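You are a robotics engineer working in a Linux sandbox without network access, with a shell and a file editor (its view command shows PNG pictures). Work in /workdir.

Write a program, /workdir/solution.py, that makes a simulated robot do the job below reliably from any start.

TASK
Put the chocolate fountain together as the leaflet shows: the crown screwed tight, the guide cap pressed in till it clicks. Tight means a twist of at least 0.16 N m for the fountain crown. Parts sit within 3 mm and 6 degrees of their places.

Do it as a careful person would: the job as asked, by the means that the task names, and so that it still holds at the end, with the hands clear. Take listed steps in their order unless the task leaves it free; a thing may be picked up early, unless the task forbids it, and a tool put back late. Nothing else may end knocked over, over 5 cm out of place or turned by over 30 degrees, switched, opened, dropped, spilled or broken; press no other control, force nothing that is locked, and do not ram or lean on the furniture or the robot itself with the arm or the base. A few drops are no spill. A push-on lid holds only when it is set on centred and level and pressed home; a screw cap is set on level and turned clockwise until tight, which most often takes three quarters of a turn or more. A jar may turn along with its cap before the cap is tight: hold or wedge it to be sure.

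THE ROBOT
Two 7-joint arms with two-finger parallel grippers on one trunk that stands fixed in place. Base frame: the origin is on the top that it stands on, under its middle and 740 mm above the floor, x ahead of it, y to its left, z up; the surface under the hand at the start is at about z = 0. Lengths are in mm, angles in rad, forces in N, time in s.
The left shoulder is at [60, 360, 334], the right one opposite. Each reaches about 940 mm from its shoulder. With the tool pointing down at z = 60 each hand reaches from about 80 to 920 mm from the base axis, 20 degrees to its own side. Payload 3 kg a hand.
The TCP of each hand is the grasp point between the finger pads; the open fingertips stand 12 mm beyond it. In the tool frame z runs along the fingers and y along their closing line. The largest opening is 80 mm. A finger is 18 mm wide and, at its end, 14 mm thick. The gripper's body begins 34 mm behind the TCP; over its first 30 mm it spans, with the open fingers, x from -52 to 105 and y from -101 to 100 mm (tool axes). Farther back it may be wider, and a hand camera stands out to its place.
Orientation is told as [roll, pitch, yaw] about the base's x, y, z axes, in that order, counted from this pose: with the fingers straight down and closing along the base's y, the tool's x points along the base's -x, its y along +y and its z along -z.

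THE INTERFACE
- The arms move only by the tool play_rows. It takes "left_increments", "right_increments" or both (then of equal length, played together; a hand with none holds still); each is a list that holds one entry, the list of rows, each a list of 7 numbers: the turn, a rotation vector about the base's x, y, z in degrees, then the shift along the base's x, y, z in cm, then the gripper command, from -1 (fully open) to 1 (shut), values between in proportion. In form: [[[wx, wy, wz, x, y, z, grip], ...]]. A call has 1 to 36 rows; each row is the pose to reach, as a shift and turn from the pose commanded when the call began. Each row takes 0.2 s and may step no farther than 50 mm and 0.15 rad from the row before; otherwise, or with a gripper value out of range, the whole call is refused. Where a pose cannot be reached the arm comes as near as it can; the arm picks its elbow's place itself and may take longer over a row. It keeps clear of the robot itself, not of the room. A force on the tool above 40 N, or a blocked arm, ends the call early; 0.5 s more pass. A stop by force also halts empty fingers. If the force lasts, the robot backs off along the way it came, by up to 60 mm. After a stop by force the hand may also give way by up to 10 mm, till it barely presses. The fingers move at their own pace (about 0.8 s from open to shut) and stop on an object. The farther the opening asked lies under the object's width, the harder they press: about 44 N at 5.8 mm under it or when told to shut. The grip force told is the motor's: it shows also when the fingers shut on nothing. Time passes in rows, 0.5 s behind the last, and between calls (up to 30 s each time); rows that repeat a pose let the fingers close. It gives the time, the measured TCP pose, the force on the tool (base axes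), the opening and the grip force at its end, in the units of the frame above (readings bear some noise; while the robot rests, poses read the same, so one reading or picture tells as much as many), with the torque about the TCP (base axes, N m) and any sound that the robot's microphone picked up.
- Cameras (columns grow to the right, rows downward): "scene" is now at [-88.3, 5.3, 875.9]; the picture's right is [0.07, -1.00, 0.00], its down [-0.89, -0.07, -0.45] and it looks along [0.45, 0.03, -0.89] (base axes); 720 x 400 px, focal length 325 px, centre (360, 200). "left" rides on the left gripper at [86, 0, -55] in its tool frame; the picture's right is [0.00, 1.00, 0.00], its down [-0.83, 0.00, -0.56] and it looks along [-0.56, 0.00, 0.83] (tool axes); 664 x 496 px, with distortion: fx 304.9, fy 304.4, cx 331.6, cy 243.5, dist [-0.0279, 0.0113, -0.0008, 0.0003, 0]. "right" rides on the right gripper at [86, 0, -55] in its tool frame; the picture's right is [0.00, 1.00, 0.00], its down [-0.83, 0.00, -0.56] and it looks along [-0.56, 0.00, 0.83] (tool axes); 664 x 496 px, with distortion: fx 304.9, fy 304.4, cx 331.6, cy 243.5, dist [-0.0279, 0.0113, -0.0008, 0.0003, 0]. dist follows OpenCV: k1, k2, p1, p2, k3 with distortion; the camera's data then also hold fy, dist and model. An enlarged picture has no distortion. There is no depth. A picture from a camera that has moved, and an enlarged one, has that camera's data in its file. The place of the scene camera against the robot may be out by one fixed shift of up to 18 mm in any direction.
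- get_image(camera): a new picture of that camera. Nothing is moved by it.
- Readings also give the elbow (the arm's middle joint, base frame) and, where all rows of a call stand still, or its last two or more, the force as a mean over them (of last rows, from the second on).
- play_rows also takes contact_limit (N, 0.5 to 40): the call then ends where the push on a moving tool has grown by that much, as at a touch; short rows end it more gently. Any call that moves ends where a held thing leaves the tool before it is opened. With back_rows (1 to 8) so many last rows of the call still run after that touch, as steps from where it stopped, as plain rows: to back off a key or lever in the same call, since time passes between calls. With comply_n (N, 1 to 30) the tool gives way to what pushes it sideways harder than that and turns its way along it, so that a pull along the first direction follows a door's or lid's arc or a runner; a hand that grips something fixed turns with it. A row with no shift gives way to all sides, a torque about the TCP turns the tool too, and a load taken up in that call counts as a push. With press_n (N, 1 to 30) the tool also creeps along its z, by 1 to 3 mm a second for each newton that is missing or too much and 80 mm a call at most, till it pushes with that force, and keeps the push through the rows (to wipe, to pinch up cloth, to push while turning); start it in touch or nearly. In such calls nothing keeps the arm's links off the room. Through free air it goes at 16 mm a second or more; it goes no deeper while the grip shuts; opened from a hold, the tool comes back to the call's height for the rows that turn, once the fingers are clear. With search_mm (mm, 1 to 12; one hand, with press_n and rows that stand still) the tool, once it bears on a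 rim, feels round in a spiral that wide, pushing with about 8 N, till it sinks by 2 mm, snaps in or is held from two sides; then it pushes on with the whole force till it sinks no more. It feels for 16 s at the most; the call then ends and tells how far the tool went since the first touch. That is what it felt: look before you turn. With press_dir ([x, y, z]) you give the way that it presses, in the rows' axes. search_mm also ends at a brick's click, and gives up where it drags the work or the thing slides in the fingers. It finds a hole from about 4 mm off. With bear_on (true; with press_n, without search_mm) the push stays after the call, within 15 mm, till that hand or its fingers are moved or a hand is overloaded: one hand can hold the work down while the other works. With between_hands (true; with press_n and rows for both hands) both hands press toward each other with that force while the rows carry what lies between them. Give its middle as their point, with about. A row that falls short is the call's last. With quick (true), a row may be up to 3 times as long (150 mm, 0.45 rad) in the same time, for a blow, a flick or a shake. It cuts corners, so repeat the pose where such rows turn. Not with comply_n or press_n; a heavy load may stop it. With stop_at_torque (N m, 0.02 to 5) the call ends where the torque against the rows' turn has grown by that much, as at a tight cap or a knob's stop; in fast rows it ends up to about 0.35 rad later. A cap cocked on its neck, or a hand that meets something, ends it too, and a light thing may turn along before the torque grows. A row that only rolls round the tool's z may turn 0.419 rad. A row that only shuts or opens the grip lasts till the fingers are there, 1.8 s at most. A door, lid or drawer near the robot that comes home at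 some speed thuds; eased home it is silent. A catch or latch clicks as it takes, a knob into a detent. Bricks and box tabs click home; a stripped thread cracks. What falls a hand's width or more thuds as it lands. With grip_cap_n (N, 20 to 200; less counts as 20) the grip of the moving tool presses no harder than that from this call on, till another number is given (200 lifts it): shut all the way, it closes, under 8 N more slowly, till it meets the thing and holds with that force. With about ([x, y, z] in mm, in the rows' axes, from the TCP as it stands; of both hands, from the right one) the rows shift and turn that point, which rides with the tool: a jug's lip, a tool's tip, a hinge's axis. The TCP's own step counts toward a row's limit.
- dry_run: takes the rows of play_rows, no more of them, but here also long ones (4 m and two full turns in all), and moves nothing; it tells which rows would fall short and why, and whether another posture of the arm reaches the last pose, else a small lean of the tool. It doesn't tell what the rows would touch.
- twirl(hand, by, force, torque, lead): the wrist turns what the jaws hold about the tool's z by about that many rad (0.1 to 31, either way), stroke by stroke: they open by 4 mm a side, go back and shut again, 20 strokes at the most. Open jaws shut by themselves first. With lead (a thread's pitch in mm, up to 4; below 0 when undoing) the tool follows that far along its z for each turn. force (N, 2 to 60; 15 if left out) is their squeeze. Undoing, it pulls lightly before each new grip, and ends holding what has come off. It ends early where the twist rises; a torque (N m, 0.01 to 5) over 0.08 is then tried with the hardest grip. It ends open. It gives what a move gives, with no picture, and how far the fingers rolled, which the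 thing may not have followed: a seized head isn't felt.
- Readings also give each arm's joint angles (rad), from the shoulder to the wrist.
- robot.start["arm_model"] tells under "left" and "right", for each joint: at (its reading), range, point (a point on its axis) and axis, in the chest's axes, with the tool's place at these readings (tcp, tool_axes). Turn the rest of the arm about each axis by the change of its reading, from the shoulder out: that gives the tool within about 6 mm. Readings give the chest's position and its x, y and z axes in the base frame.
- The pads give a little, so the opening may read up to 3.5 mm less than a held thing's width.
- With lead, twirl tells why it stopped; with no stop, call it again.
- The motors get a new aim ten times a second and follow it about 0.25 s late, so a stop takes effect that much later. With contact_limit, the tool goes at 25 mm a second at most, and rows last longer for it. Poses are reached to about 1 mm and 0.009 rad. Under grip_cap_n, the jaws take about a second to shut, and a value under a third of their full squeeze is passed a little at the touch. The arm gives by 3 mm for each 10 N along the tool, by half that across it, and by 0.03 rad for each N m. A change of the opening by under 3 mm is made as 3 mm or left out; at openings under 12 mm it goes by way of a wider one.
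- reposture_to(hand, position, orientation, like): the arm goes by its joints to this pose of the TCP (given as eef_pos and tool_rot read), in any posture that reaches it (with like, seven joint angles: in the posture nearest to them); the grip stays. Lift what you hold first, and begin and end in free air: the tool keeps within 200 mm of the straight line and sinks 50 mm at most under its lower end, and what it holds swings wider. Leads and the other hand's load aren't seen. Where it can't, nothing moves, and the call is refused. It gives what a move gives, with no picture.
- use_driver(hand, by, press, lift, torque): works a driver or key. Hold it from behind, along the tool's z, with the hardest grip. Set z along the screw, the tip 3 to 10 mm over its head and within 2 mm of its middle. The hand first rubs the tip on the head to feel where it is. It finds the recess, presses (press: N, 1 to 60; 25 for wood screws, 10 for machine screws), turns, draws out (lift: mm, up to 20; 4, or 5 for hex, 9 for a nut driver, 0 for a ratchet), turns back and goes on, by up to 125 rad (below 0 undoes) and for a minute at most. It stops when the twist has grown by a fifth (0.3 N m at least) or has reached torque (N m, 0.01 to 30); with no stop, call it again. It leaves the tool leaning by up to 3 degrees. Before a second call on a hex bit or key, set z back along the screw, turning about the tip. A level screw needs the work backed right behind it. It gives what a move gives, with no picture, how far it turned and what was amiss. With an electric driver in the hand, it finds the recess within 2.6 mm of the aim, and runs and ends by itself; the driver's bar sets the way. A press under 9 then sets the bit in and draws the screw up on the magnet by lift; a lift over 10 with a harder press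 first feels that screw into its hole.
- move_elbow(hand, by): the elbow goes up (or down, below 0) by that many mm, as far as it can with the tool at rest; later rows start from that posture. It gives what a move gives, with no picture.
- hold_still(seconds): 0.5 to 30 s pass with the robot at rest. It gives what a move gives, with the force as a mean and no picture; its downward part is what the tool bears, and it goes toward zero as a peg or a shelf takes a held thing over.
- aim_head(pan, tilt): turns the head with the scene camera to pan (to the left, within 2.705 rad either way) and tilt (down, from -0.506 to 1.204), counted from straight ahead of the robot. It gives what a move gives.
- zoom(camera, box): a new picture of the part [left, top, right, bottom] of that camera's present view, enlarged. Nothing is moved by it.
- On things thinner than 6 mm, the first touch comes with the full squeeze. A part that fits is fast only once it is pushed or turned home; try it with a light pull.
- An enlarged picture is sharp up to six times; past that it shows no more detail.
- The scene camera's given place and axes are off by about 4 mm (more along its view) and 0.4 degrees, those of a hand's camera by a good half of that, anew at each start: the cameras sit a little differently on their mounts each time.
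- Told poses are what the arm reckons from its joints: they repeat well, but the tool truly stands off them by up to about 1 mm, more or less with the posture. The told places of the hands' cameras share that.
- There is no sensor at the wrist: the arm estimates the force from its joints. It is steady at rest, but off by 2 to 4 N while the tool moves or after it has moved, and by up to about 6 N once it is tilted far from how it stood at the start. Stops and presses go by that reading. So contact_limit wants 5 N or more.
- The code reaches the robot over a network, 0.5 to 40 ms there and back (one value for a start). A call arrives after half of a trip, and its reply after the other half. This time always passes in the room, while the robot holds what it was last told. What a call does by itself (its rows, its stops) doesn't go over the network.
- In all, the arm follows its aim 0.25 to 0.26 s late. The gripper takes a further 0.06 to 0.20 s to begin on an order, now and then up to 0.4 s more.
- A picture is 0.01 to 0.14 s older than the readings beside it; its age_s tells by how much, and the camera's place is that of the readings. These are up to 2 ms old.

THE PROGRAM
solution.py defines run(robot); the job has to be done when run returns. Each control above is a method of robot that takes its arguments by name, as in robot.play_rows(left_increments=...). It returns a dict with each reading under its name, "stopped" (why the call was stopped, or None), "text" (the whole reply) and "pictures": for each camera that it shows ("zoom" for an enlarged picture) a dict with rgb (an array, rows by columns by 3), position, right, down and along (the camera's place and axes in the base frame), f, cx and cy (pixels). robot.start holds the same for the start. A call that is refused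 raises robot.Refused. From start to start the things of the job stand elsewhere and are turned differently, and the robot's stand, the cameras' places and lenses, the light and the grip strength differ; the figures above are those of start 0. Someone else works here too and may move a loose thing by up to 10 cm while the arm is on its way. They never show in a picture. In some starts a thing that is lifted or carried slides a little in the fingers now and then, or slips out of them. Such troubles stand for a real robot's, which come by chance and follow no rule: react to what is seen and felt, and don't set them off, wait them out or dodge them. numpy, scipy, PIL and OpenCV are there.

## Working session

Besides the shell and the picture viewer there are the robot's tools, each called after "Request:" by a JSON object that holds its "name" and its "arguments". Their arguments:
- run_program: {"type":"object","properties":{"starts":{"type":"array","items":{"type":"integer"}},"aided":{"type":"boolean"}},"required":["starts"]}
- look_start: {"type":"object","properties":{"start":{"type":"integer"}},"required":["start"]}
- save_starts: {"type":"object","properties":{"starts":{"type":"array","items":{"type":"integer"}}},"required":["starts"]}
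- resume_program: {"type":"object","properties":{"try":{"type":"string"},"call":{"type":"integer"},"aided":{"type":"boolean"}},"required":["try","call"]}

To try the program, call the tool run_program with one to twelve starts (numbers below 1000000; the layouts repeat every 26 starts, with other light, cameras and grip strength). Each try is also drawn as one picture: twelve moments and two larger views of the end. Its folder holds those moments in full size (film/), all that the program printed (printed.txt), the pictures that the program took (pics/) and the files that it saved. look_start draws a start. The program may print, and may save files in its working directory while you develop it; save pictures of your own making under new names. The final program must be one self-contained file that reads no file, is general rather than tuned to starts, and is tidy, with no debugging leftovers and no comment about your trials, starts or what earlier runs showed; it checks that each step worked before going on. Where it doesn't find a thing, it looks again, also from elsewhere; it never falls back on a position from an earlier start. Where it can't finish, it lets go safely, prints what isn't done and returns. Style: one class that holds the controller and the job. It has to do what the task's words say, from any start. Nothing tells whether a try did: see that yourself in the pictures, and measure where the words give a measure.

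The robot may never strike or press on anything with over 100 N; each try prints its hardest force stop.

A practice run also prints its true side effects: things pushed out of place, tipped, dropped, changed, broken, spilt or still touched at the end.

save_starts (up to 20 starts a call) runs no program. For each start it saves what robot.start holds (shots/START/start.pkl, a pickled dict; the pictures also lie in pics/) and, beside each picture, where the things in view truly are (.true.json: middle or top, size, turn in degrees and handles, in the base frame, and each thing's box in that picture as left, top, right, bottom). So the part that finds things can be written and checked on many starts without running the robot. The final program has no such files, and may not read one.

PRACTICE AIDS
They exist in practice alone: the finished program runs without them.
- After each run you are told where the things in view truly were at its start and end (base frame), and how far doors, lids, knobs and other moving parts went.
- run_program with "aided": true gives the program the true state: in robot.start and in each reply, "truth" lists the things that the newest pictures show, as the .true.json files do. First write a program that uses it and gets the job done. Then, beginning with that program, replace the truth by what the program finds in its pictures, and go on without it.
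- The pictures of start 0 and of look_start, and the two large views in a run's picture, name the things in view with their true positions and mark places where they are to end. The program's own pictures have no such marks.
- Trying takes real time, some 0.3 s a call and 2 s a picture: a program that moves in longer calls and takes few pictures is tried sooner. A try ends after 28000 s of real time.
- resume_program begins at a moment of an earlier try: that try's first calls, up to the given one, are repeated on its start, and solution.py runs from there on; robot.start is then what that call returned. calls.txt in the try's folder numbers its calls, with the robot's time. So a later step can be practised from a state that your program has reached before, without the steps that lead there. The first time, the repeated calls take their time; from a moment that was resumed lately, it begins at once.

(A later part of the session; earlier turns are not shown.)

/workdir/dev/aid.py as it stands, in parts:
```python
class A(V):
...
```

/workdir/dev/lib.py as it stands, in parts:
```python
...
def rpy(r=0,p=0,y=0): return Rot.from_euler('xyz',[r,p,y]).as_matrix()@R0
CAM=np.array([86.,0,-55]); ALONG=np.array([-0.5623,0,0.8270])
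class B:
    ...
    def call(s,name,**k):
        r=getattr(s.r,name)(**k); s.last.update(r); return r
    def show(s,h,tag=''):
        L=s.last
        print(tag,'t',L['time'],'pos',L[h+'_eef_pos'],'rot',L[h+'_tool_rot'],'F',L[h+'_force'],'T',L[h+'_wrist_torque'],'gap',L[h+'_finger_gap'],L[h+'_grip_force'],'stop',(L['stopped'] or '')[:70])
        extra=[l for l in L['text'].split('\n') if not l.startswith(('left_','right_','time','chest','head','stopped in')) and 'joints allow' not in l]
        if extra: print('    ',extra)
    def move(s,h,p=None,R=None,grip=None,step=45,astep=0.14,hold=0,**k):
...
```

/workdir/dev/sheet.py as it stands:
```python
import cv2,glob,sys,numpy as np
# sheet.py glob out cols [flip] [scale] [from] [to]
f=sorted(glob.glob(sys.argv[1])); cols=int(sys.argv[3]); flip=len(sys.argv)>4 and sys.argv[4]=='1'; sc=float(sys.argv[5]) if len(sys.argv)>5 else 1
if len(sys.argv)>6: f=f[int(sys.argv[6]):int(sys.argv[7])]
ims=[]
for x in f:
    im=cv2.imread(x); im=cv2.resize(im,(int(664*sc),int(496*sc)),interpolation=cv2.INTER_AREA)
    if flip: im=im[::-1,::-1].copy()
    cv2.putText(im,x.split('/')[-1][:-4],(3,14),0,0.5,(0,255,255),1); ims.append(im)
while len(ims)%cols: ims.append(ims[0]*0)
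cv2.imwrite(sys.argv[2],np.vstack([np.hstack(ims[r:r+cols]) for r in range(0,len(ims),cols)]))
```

Request:
{"name": "resume_program", "arguments": {"try": "018_start4", "call": 482, "aided": true}}

```text
start 4: the program ran to its end; ended at 568 s after 37 calls; force stops 2, the hardest at 41 N; side effects: none; picture: runs/019_start4/film.png
truly, at the start (base frame, mm): fountain base middle [495.0, -30.0, 55.0], turned 90.0 degrees; drive coupling middle [555.0, -165.0, 25.0], turned 90.0 degrees; white auger middle [435.0, -230.0, 77.0], turned 90.0 degrees; riser tube middle [465.0, -390.0, 86.0], turned 175.0 degrees; large tier middle [424.0, 319.0, 30.0], turned -103.0 degrees; black spacer middle [629.0, -183.0, 22.0], turned -45.0 degrees; middle tier middle [430.0, 135.0, 30.0], turned 90.0 degrees; black spacer middle [388.0, -192.0, 22.0], turned -84.0 degrees; small tier middle [589.0, 156.0, 30.0], turned 93.0 degrees; fountain crown middle [560.0, 235.0, 25.0], turned 90.0 degrees; guide cap middle [547.0, 334.0, 27.0], turned 98.0 degrees; fountain board middle [505.0, -30.0, 12.0], turned 90.0 degrees; fountain leaflet middle [221.0, -65.0, 133.0], turned 90.0 degrees
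truly, at the end (base frame, mm): fountain base middle [496.0, -31.0, 55.0], turned 90.0 degrees; large tier middle [496.0, -32.0, 116.0], turned 96.0 degrees; black spacer middle [496.0, -32.0, 144.0], turned 151.0 degrees; middle tier middle [496.0, -32.0, 154.0], turned -59.0 degrees; black spacer middle [496.0, -32.0, 182.0], turned 14.0 degrees; small tier middle [496.0, -32.0, 192.0], turned -168.0 degrees; fountain crown middle [496.0, -31.0, 224.0], turned -67.0 degrees; guide cap middle [496.0, -31.0, 237.0], turned 99.0 degrees; fountain board middle [505.0, -30.0, 12.0], turned 90.0 degrees; fountain leaflet middle [221.0, -65.0, 133.0], turned 90.0 degrees
the force on the tool changed by as much
     ['stops so far: 1, the hardest at 40 N']
   TRUTH guide cap [495.0, -31.0, 241.0] yaw 99.0 tilt 0 [227.0, 256.0]
   TRUTH guide cap [496.0, -31.0, 239.0] yaw 100.0 tilt 0 [224.0, 253.0]
   TRUTH guide cap [496.0, -31.0, 239.0] yaw 100.0 tilt 0 [224.0, 253.0]
touch t 551.4 pos [495.4, -31.0, 265.4] rot [-0.002, 0.0, 0.002] F [0.3, 0.1, 1.1] T [-0.01, 0.25, 0.22] gap 0.0 28.0 stop stopped in row 5 (left hand): the force on the tool changed by as much
     ['stops so far: 1, the hardest at 40 N']
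   TRUTH guide cap [496.0, -31.0, 239.0] yaw 99.0 tilt 0 [224.0, 253.0]
press5 t 553.7 pos [495.6, -31.1, 265.4] rot [-0.002, -0.002, 0.002] F [-0.1, 0.5, 4.6] T [0.0, 0.27, 0.23] gap 0.0 27.9 stop 
     ['stops so far: 1, the hardest at 40 N']
   TRUTH guide cap [496.0, -31.0, 238.0] yaw 99.0 tilt 0 [224.0, 253.0]
press10 t 556.1 pos [496.0, -31.2, 265.2] rot [-0.004, -0.004, 0.0] F [-1.3, 0.4, 10.1] T [-0.01, 0.29, 0.22] gap 0.0 28.0 stop 
     ['stops so far: 1, the hardest at 40 N']
   TRUTH guide cap [497.0, -31.0, 238.0] yaw 99.0 tilt 0 [224.0, 253.0]
press15 t 558.4 pos [496.1, -31.5, 265.1] rot [-0.005, -0.004, 0.0] F [-1.9, 1.5, 14.0] T [-0.06, 0.29, 0.22] gap 0.0 28.0 stop 
     ['stops so far: 1, the hardest at 40 N']
   TRUTH guide cap [497.0, -31.0, 238.0] yaw 99.0 tilt 0 [224.0, 253.0]
press20 t 560.8 pos [495.7, -31.6, 264.2] rot [-0.005, -0.005, 0.002] F [-2.3, 2.4, 19.6] T [0.01, 0.24, 0.22] gap 0.0 27.8 stop 
     ['heard: snap', 'stops so far: 1, the hardest at 40 N']
   TRUTH guide cap [497.0, -32.0, 237.0] yaw 99.0 tilt 0 [223.0, 252.0]
press25 t 563.1 pos [496.2, -32.0, 264.2] rot [-0.005, -0.007, 0.002] F [-3.3, 3.0, 25.3] T [0.03, 0.25, 0.23] gap 0.0 28.2 stop 
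     ['stops so far: 1, the hardest at 40 N']
   TRUTH guide cap [497.0, -32.0, 237.0] yaw 99.0 tilt 0 [223.0, 252.0]
press30 t 565.4 pos [496.6, -32.1, 264.2] rot [-0.007, -0.009, 0.002] F [-3.7, 2.9, 30.6] T [0.08, 0.36, 0.21] gap 0.0 28.1 stop 
     ['stops so far: 1, the hardest at 40 N']
   TRUTH guide cap [498.0, -32.0, 237.0] yaw 99.0 tilt 1 [223.0, 252.0]
push t 567.3 pos [496.8, -32.6, 264.3] rot [-0.007, -0.011, 0.002] F [0.2, 0.6, 1.9] T [-0.06, 0.26, 0.26] gap 0.2 0.2 stop stopped in row 6 (left hand): the force on the tool passed its limit a
     ['stops so far: 2, the hardest at 41 N']
   TRUTH guide cap [496.0, -31.0, 237.0] yaw 99.0 tilt 0 [223.0, 252.0]
   TRUTH guide cap [496.0, -31.0, 237.0] yaw 99.0 tilt 0 [223.0, 252.0]
```

```bash
cd /workdir; cut -c1-250 runs/019_start4/printed.txt | grep -v 'stops so far: 1, the hardest at 40 N.\]$' | head -40
```

```text
 t 537.7 pos [504.0, -215.2, 265.2] rot [-0.012, -0.494, 1.503] F [0.0, -0.4, 1.1] T [-0.02, -0.02, 0.14] gap 79.7 0.1 stop 
down t 542.9 pos [495.6, -31.4, 249.2] rot [-0.002, 0.002, 0.0] F [0.8, -0.3, 1.1] T [-0.06, 0.29, 0.32] gap 16.9 35.7 stop stopped in row 9 (left hand): the force on the tool changed by as much
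   TRUTH guide cap [495.0, -31.0, 241.0] yaw 99.0 tilt 0 [227.0, 256.0]
   TRUTH guide cap [496.0, -31.0, 239.0] yaw 100.0 tilt 0 [224.0, 253.0]
   TRUTH guide cap [496.0, -31.0, 239.0] yaw 100.0 tilt 0 [224.0, 253.0]
touch t 551.4 pos [495.4, -31.0, 265.4] rot [-0.002, 0.0, 0.002] F [0.3, 0.1, 1.1] T [-0.01, 0.25, 0.22] gap 0.0 28.0 stop stopped in row 5 (left hand): the force on the tool changed by as much
   TRUTH guide cap [496.0, -31.0, 239.0] yaw 99.0 tilt 0 [224.0, 253.0]
press5 t 553.7 pos [495.6, -31.1, 265.4] rot [-0.002, -0.002, 0.002] F [-0.1, 0.5, 4.6] T [0.0, 0.27, 0.23] gap 0.0 27.9 stop 
   TRUTH guide cap [496.0, -31.0, 238.0] yaw 99.0 tilt 0 [224.0, 253.0]
press10 t 556.1 pos [496.0, -31.2, 265.2] rot [-0.004, -0.004, 0.0] F [-1.3, 0.4, 10.1] T [-0.01, 0.29, 0.22] gap 0.0 28.0 stop 
   TRUTH guide cap [497.0, -31.0, 238.0] yaw 99.0 tilt 0 [224.0, 253.0]
press15 t 558.4 pos [496.1, -31.5, 265.1] rot [-0.005, -0.004, 0.0] F [-1.9, 1.5, 14.0] T [-0.06, 0.29, 0.22] gap 0.0 28.0 stop 
   TRUTH guide cap [497.0, -31.0, 238.0] yaw 99.0 tilt 0 [224.0, 253.0]
press20 t 560.8 pos [495.7, -31.6, 264.2] rot [-0.005, -0.005, 0.002] F [-2.3, 2.4, 19.6] T [0.01, 0.24, 0.22] gap 0.0 27.8 stop 
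   TRUTH guide cap [497.0, -32.0, 237.0] yaw 99.0 tilt 0 [223.0, 252.0]
press25 t 563.1 pos [496.2, -32.0, 264.2] rot [-0.005, -0.007, 0.002] F [-3.3, 3.0, 25.3] T [0.03, 0.25, 0.23] gap 0.0 28.2 stop 
   TRUTH guide cap [497.0, -32.0, 237.0] yaw 99.0 tilt 0 [223.0, 252.0]
press30 t 565.4 pos [496.6, -32.1, 264.2] rot [-0.007, -0.009, 0.002] F [-3.7, 2.9, 30.6] T [0.08, 0.36, 0.21] gap 0.0 28.1 stop 
   TRUTH guide cap [498.0, -32.0, 237.0] yaw 99.0 tilt 1 [223.0, 252.0]
push t 567.3 pos [496.8, -32.6, 264.3] rot [-0.007, -0.011, 0.002] F [0.2, 0.6, 1.9] T [-0.06, 0.26, 0.26] gap 0.2 0.2 stop stopped in row 6 (left hand): the force on the tool passed its limit a
     ['stops so far: 2, the hardest at 41 N']
   TRUTH guide cap [496.0, -31.0, 237.0] yaw 99.0 tilt 0 [223.0, 252.0]
   TRUTH guide cap [496.0, -31.0, 237.0] yaw 99.0 tilt 0 [223.0, 252.0]
```

```bash
cd /workdir
python3 dev/sheet.py 'runs/005_start20/pics/*zoom.png' tmp/s.png 4 1 0.72 0 12; python3 dev/sheet.py 'runs/005_start20/pics/*zoom.png' tmp/s2.png 4 1 0.72 12 24; cat runs/005_start20/pics/005_zoom.json; ls runs/005_start20/pics | grep -c true
```

```text
{"position": [495.4, -30.0, 230.3], "right": [0.0011, 1.0, 0.0019], "down": [0.9556, -0.0016, 0.2947], "along": [0.2947, 0.0015, -0.9556], "f": 1416.7, "cx": 330.7, "cy": 692.6, "age_s": 0.028}0
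```

View /workdir/tmp/s.png

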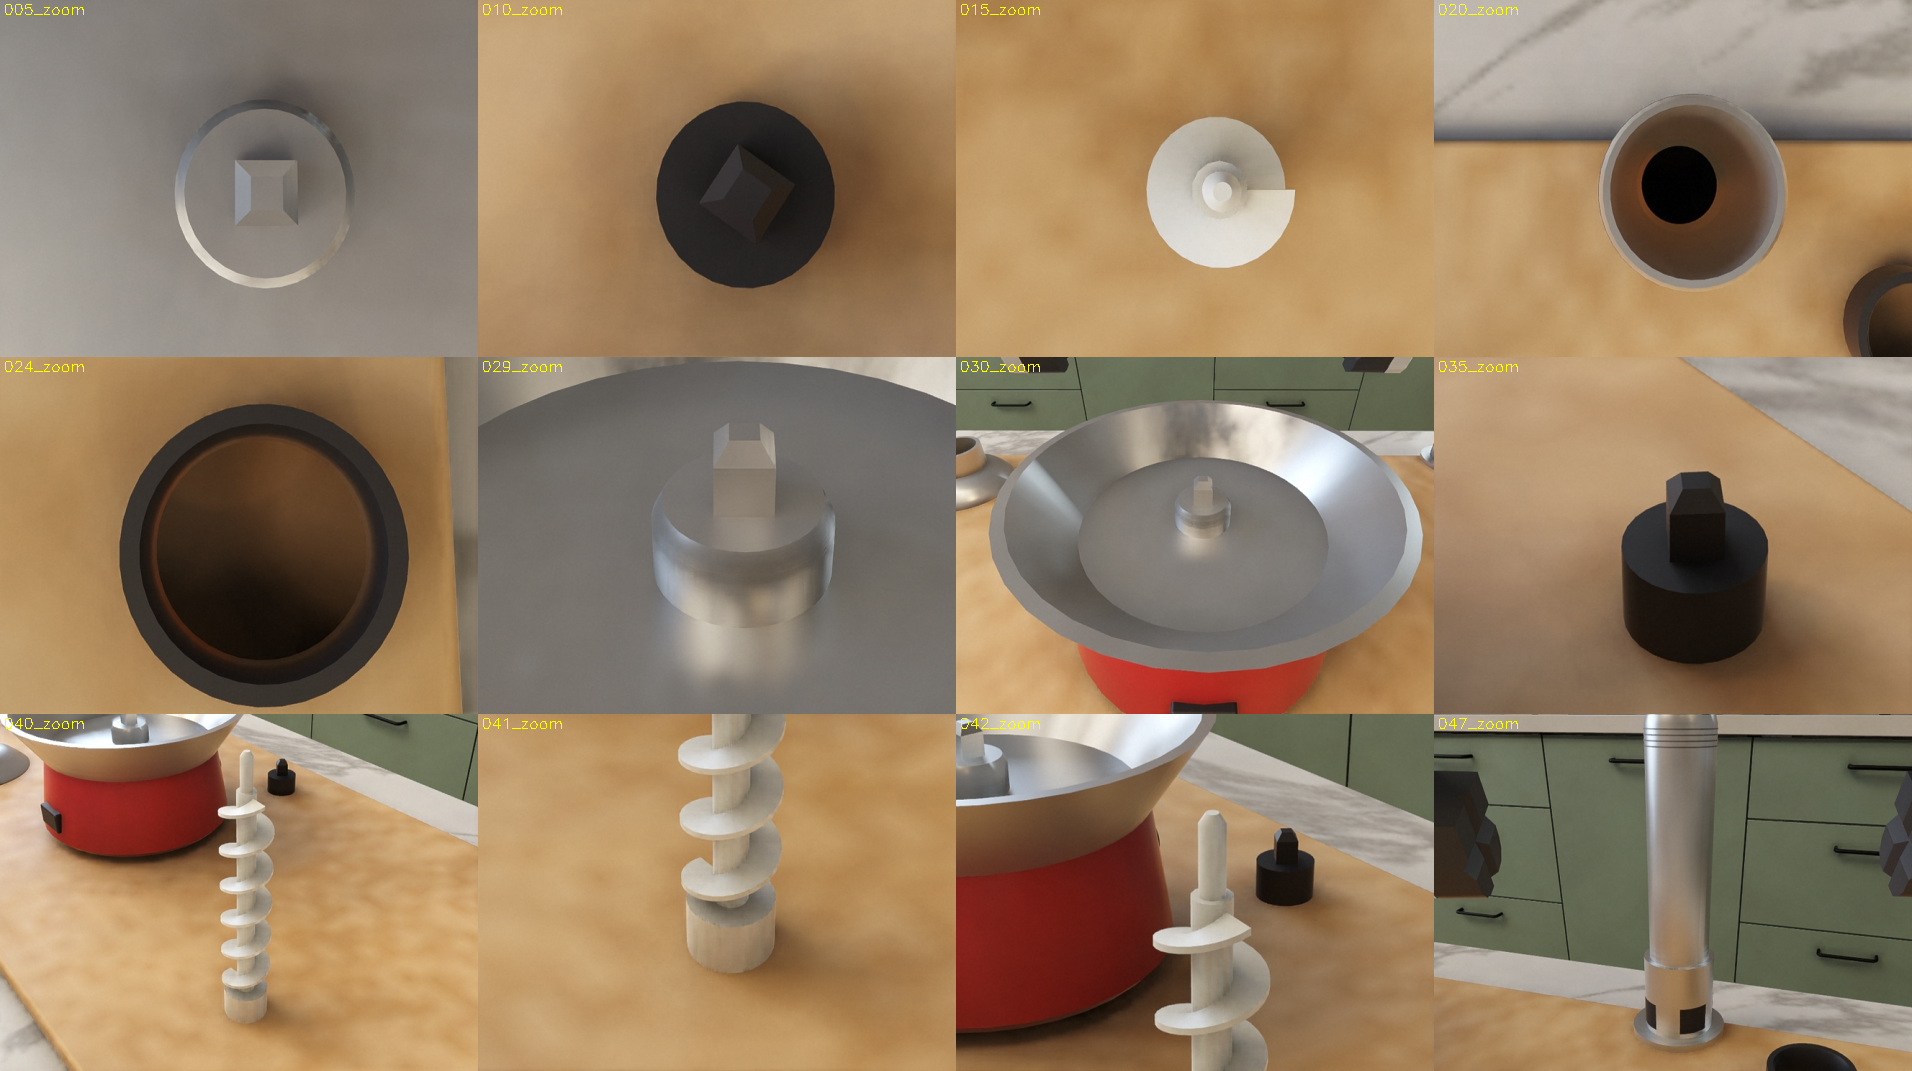

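View /workdir/tmp/s2.png

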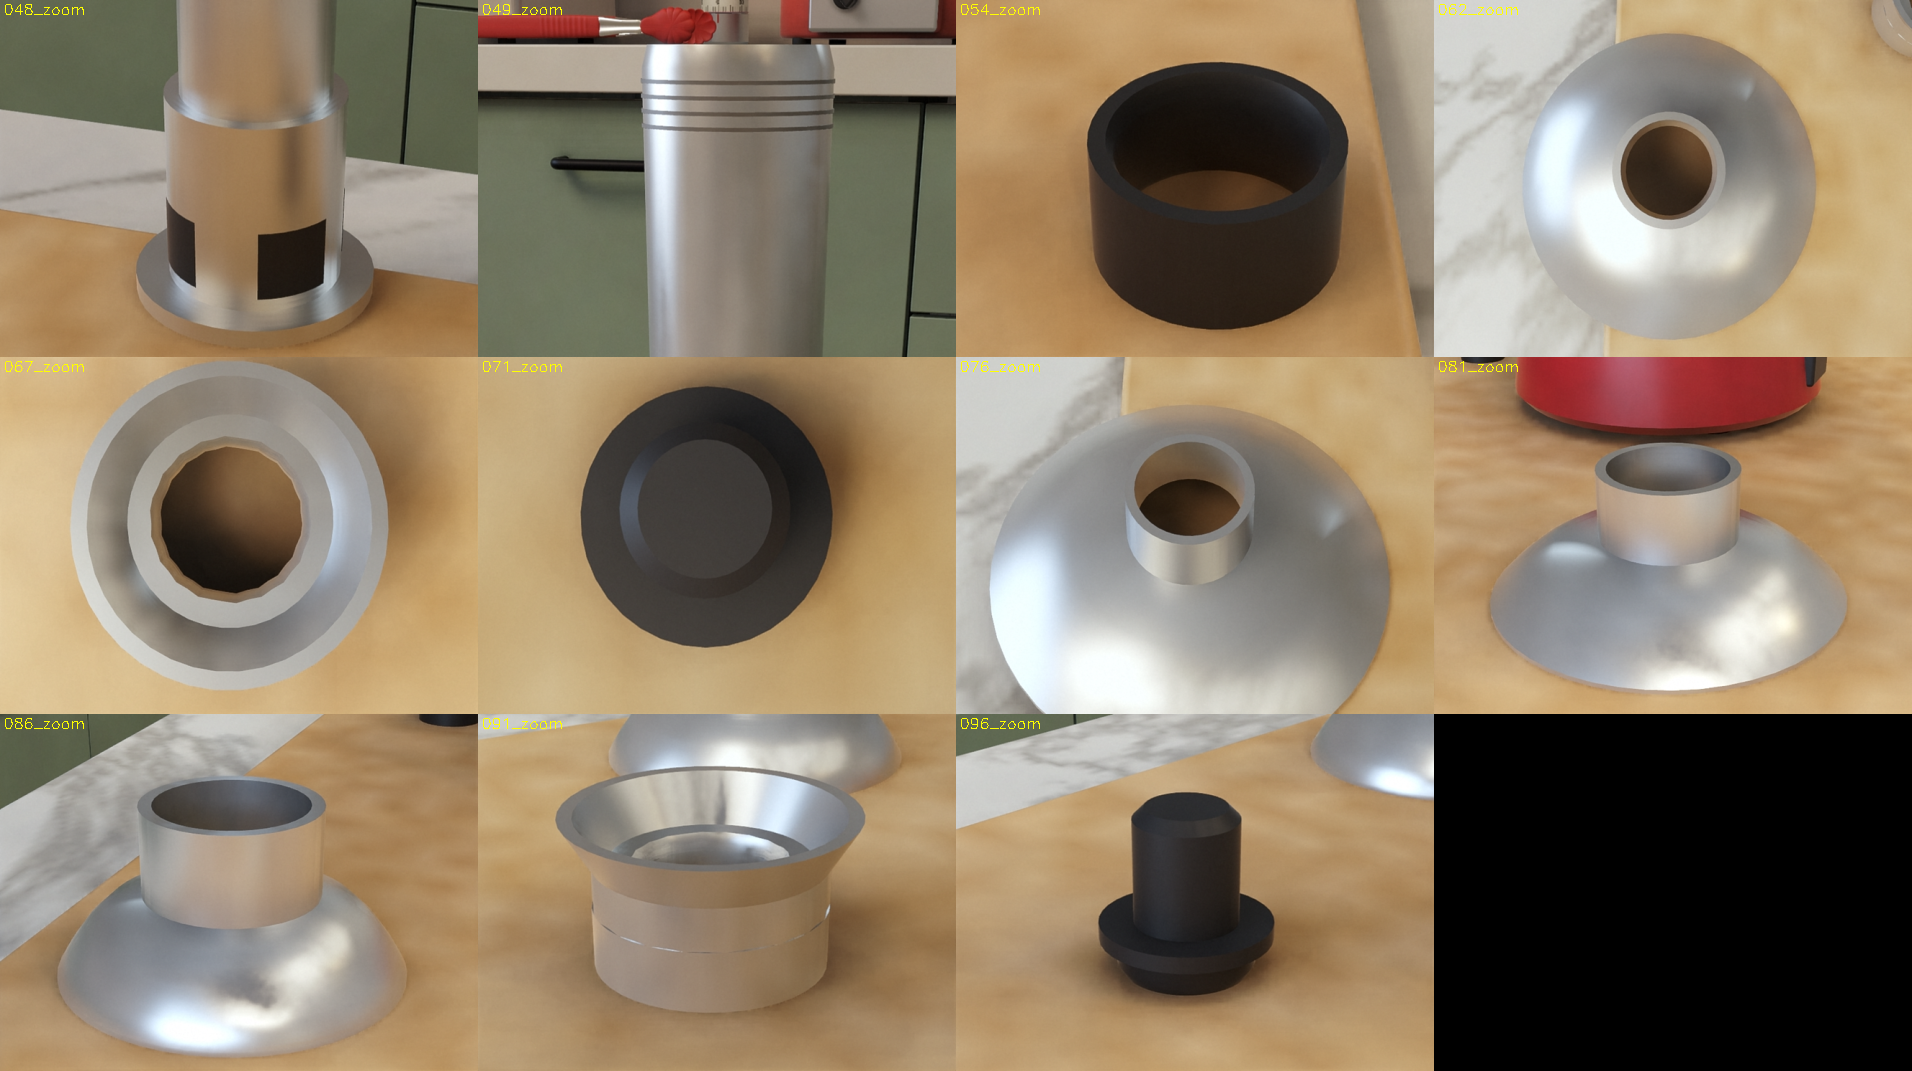

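```bash
cd /workdir; python3 - <<'EOF'
import json,glob,numpy as np
def truth(s):
    T={}
    for f in glob.glob(f'shots/{s}/pics/*.true.json'):
        j=json.load(open(f)); L=j if isinstance(j,list) else j['things']
        for t in L: T[(t['name'],tuple(t['centre']))]=t
    return list(T.values())
for t in truth(20): print({k:v for k,v in t.items() if k not in('box',)})
for s in range(26):
    T=truth(s); B=[t for t in T if 'board' in t['name']][0]; a=np.radians(B['yaw']); u=np.array([np.cos(a),np.sin(a)]); v=np.array([-u[1],u[0]])
    out=[]
    for n in ['leaflet','base','coupling','auger','tube','large','middle','small','spacer','crown','cap']:
        for t in T:
            if n in t['name']:
                d=np.array(t['centre'][:2])-B['centre'][:2]; out.append('%s(%d,%d%s)'%(n[:2],d@u,d@v,(' y%d'%(t['yaw']-B['yaw'])) if n=='leaflet' else (' t%d'%t['tilt'] if t['tilt']>1 else '')))
    print(s,B['centre'],B['yaw'],' '.join(out))
EOF
```

```text
{'name': 'fountain base', 'centre': [495.0, -30.0, 55.0], 'size': [161.0, 161.0, 86.0], 'yaw': 90.0, 'tilt': 0, 'foot_top_z': [12.0, 98.0]}
{'name': 'drive coupling', 'centre': [608.0, -60.0, 25.0], 'size': [22.0, 22.0, 26.0], 'yaw': -34.0, 'tilt': 0, 'foot_top_z': [12.0, 38.0]}
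{'name': 'white auger', 'centre': [435.0, -230.0, 77.0], 'size': [22.0, 22.0, 130.0], 'yaw': 90.0, 'tilt': 0, 'foot_top_z': [12.0, 142.0]}
{'name': 'riser tube', 'centre': [640.0, -257.0, 86.0], 'size': [50.0, 50.0, 148.0], 'yaw': -138.0, 'tilt': 0, 'foot_top_z': [12.0, 160.0]}
{'name': 'large tier', 'centre': [443.0, 336.0, 30.0], 'size': [116.0, 116.0, 35.0], 'yaw': -96.0, 'tilt': 0, 'foot_top_z': [12.0, 47.0], 'handles': [[443.0, 336.0, 38.0]]}
{'name': 'black spacer', 'centre': [481.0, -391.0, 22.0], 'size': [38.0, 38.0, 20.0], 'yaw': 150.0, 'tilt': 0, 'foot_top_z': [12.0, 32.0]}
{'name': 'middle tier', 'centre': [430.0, 135.0, 30.0], 'size': [94.0, 94.0, 35.0], 'yaw': 90.0, 'tilt': 0, 'foot_top_z': [12.0, 47.0], 'handles': [[430.0, 135.0, 38.0]]}
{'name': 'black spacer', 'centre': [595.0, -330.0, 22.0], 'size': [38.0, 38.0, 20.0], 'yaw': -158.0, 'tilt': 0, 'foot_top_z': [12.0, 32.0]}
{'name': 'small tier', 'centre': [606.0, 160.0, 30.0], 'size': [72.0, 72.0, 35.0], 'yaw': 9.0, 'tilt': 0, 'foot_top_z': [12.0, 47.0], 'handles': [[606.0, 160.0, 38.0]]}
{'name': 'fountain crown', 'centre': [509.0, 225.0, 25.0], 'size': [50.0, 50.0, 26.0], 'yaw': 176.0, 'tilt': 0, 'foot_top_z': [12.0, 38.0]}
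{'name': 'guide cap', 'centre': [569.0, 294.0, 27.0], 'size': [30.0, 30.0, 29.0], 'yaw': -1.0, 'tilt': 0, 'foot_top_z': [12.0, 41.0]}
{'name': 'fountain board', 'centre': [505.0, -30.0, 12.0], 'size': [780.0, 300.0, 23.0], 'yaw': 90.0, 'tilt': 0, 'foot_top_z': [0.0, 23.0]}
{'name': 'fountain leaflet', 'centre': [188.0, -41.0, 133.0], 'size': [420.0, 193.0, 265.0], 'yaw': 91.0, 'tilt': 0, 'foot_top_z': [0.0, 265.0]}
0 [448.0, -22.0, 12.0] 135.0 le(-77,309 y5) ba(0,9) co(-10,-137) au(-199,70) tu(-277,-36) la(351,91) mi(165,74) sm(153,-86) sp(-398,89 t32) sp(-141,106) cr(265,-55) ca(330,-64)
1 [506.0, -60.0, 12.0] 89.0 ba(-11,63) co(4,-110) au(-200,71) tu(-310,114) la(354,80) mi(164,73) sm(152,-114) sp(-318,-53) sp(-258,-127) cr(252,-50) ca(343,-43)
2 [505.0, -30.0, 12.0] 90.0 le(-52,278 y0) ba(6,57) co(-27,-134) au(-200,69) tu(-274,125) la(306,92) mi(159,65) sm(89,-136) sp(-354,-83) sp(-126,51) cr(265,-54) ca(335,-66)
3 [509.0, -42.0, 12.0] 91.0 le(10,315 y-5) ba(-16,34) co(-17,-94) au(-200,68) tu(-273,105) la(299,66) mi(167,106) sm(137,-111) sp(-142,-112) sp(-364,73) cr(258,-33) ca(329,-32)
4 [505.0, -30.0, 12.0] 90.0 le(-35,284 y0) ba(0,10) co(-135,-50) au(-200,69) tu(-360,39) la(349,81) mi(165,75) sm(186,-83) sp(-153,-124) sp(-162,116) cr(265,-54) ca(364,-41)
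5 [511.0, -14.0, 12.0] 91.0 le(18,293 y-7) ba(0,9) co(-111,-114) au(-200,68) tu(-372,83) la(357,80) mi(122,-145) sm(258,-157 t18) sp(-244,98) sp(-72,135) cr(278,-54) ca(196,43)
6 [514.0, -29.0, 12.0] 89.0 le(-1,320 y-6) ba(0,9) co(-42,-107) au(-200,69) tu(-185,12) la(356,67) mi(164,75) sm(219,-128) sp(-1,129) sp(-349,-84) cr(202,-39) ca(345,-38)
7 [509.0, -25.0, 12.0] 91.0 ba(0,9) co(46,-133) au(-199,69) tu(-99,-146) la(336,93) mi(164,75) sm(259,-142) sp(-154,-74) sp(-232,-63) cr(248,-36) ca(314,-60)
8 [505.0, -28.0, 12.0] 90.0 ba(-21,31) co(-34,-136) au(-200,70) tu(-204,-107) la(335,71) mi(165,74) sm(107,-139) sp(-269,29) sp(-340,-84) cr(265,-56) ca(330,-52)
9 [505.0, -30.0, 12.0] 90.0 le(-6,298 y1) ba(-17,68) co(-124,-73) au(-200,69) tu(-303,31) la(374,97) mi(259,-148) sm(149,97) sp(-219,-112) sp(-399,14 t32) cr(280,-39) ca(345,-39)
10 [497.0, -44.0, 12.0] 90.0 ba(6,34) co(-61,-128) au(-199,70) tu(-385,118) la(370,80) mi(186,98) sm(122,-122) sp(-200,-132) sp(-143,-57) cr(241,-67) ca(357,-56)
11 [505.0, -30.0, 12.0] 90.0 le(83,305 y5) ba(-73,74) co(-70,-133) au(-200,69) tu(-166,-109) la(300,65) mi(144,45) sm(348,-118) sp(-380,-72) sp(-354,113) cr(249,-60) ca(345,-39)
12 [502.0, -26.0, 12.0] 90.0 ba(17,-4) co(50,-135) au(-200,70) tu(-358,46) la(335,89) mi(165,74) sm(-148,-84) sp(-364,122) sp(-367,-41) cr(249,-45) ca(369,-65)
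13 [519.0, -53.0, 12.0] 90.0 le(-50,277 y-2) ba(-62,52) co(-7,-83) au(-201,67) tu(-286,-38) la(352,97) mi(160,88) sm(153,-64) sp(-368,-86) sp(-34,-148) cr(265,-52) ca(360,-27)
14 [407.0, -25.0, 12.0] 45.0 ba(0,9) co(-114,-35) au(-200,70) tu(-337,132) la(374,96) mi(164,75) sm(120,-142) sp(-304,-135) sp(-374,-84) cr(265,-54) ca(187,-47)
15 [497.0, -25.0, 12.0] 91.0 le(-50,284 y-3) ba(-244,-138 t6) co(-89,-120) au(-199,70) tu(-341,113) la(367,24) mi(158,101) sm(92,-128) sp(-399,-54 t31) sp(-127,26) cr(185,-28) ca(319,-70)
16 [503.0, 38.0, 12.0] 89.0 le(-61,302 y9) ba(0,9) co(-73,-131) au(-199,71) tu(-282,-3) la(337,93) mi(317,-143) sm(175,-124) sp(-175,-106) sp(-325,-110) cr(257,-32) ca(341,-30)
17 [500.0, -17.0, 12.0] 89.0 le(-50,289 y3) ba(0,9) co(-45,-105) au(-201,68) tu(-326,110) la(298,67) mi(388,-130 t10) sm(141,-130) sp(-119,75) sp(-350,-115) cr(264,-53) ca(204,13)
18 [505.0, -30.0, 12.0] 90.0 le(-17,287 y3) ba(-51,48) co(-2,-99) au(-200,69) tu(-311,101) la(351,57) mi(165,75) sm(92,-136) sp(-189,24) sp(-178,-108) cr(208,-14) ca(375,-52)
19 [513.0, -7.0, 12.0] 89.0 le(-74,301 y2) ba(131,-113) co(-128,-87) au(-199,71) tu(-226,-117) la(348,73) mi(-35,25) sm(-42,-162 t16) sp(-367,-96) sp(-351,143) cr(264,-57) ca(344,-42)
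20 [505.0, -30.0, 12.0] 90.0 le(-11,317 y1) ba(0,10) co(-29,-103) au(-200,69) tu(-227,-135) la(366,62) mi(165,75) sm(190,-100) sp(-361,23) sp(-300,-90) cr(255,-3) ca(324,-63)
21 [453.0, -13.0, 12.0] 136.0 le(-99,314 y10) ba(17,8) co(-43,-127) au(-200,69) tu(-184,-139) la(352,77) mi(164,75) sm(191,-146) sp(-358,-106) sp(-229,139) cr(264,-54) ca(204,-16)
22 [500.0, -32.0, 12.0] 91.0 le(-44,297 y-3) ba(-78,61) co(-39,-128) au(-199,69) tu(-310,9) la(346,85) mi(165,75) sm(57,19) sp(87,-91) sp(-174,-123) cr(193,-64) ca(342,-68)
23 [507.0, -28.0, 12.0] 91.0 ba(-67,67) co(-129,-96) au(-199,70) tu(-271,15) la(352,45) mi(134,112) sm(123,-18) sp(-183,-156 t35) sp(-373,77) cr(265,-56) ca(361,-60)
24 [503.0, -73.0, 12.0] 90.0 le(26,313 y-6) ba(-9,36) co(-3,-111) au(-200,70) tu(-335,120) la(351,95) mi(165,73) sm(129,-119) sp(-330,-72) sp(-152,-63) cr(229,-60) ca(301,-20)
25 [516.0, -36.0, 12.0] 90.0 le(-55,298 y-5) ba(-48,20) co(-134,-114) au(-200,69) tu(-349,69) la(315,88) mi(194,-159 t14) sm(172,59) sp(-238,5) sp(-344,-114) cr(293,-40) ca(368,-30)
```

```bash
cd /workdir; cat > dev/c1.py <<'EOF'
def run(robot):
    b=A(robot); T={}
    def keep(r):
        for t in r['truth']: T[t['name']+str(t['centre'])]=t
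    def park(h):
        sg=1 if h=='left' else -1
        b.move(h,[400,sg*480,350],rpy())
    park('left'); park('right')
    b.call('aim_head',pan=0.0,tilt=1.05)
    keep(robot.get_image(camera='scene'))
    for y in (70,185):
        for x in (145,335):
            robot.zoom(camera='scene',box=[x,y,x+240,y+133.33])
    B=[t for t in T.values() if 'board' in t['name']][0]; a=np.radians(B['yaw']); u=np.array([np.cos(a),np.sin(a)])
    for h,sg in (('left',1),('right',-1)):
        p=np.array(B['centre'][:2])+u*sg*200; R=rpy(0,0,a-np.pi/2)@Rot.from_euler('y',0.45).as_matrix()
        b.move(h,np.array([*(p-np.array([u[1],-u[0]])*60),430])-R@CAM,R); b.show(h)
        keep(robot.get_image(camera=h))
        robot.zoom(camera=h,box=[132,60,532,359])
        park(h)
    json.dump(list(T.values()),open('truth.json','w'))
EOF
cat dev/lib.py dev/aid.py dev/c1.py > solution.py
```

```text
(no output)
```

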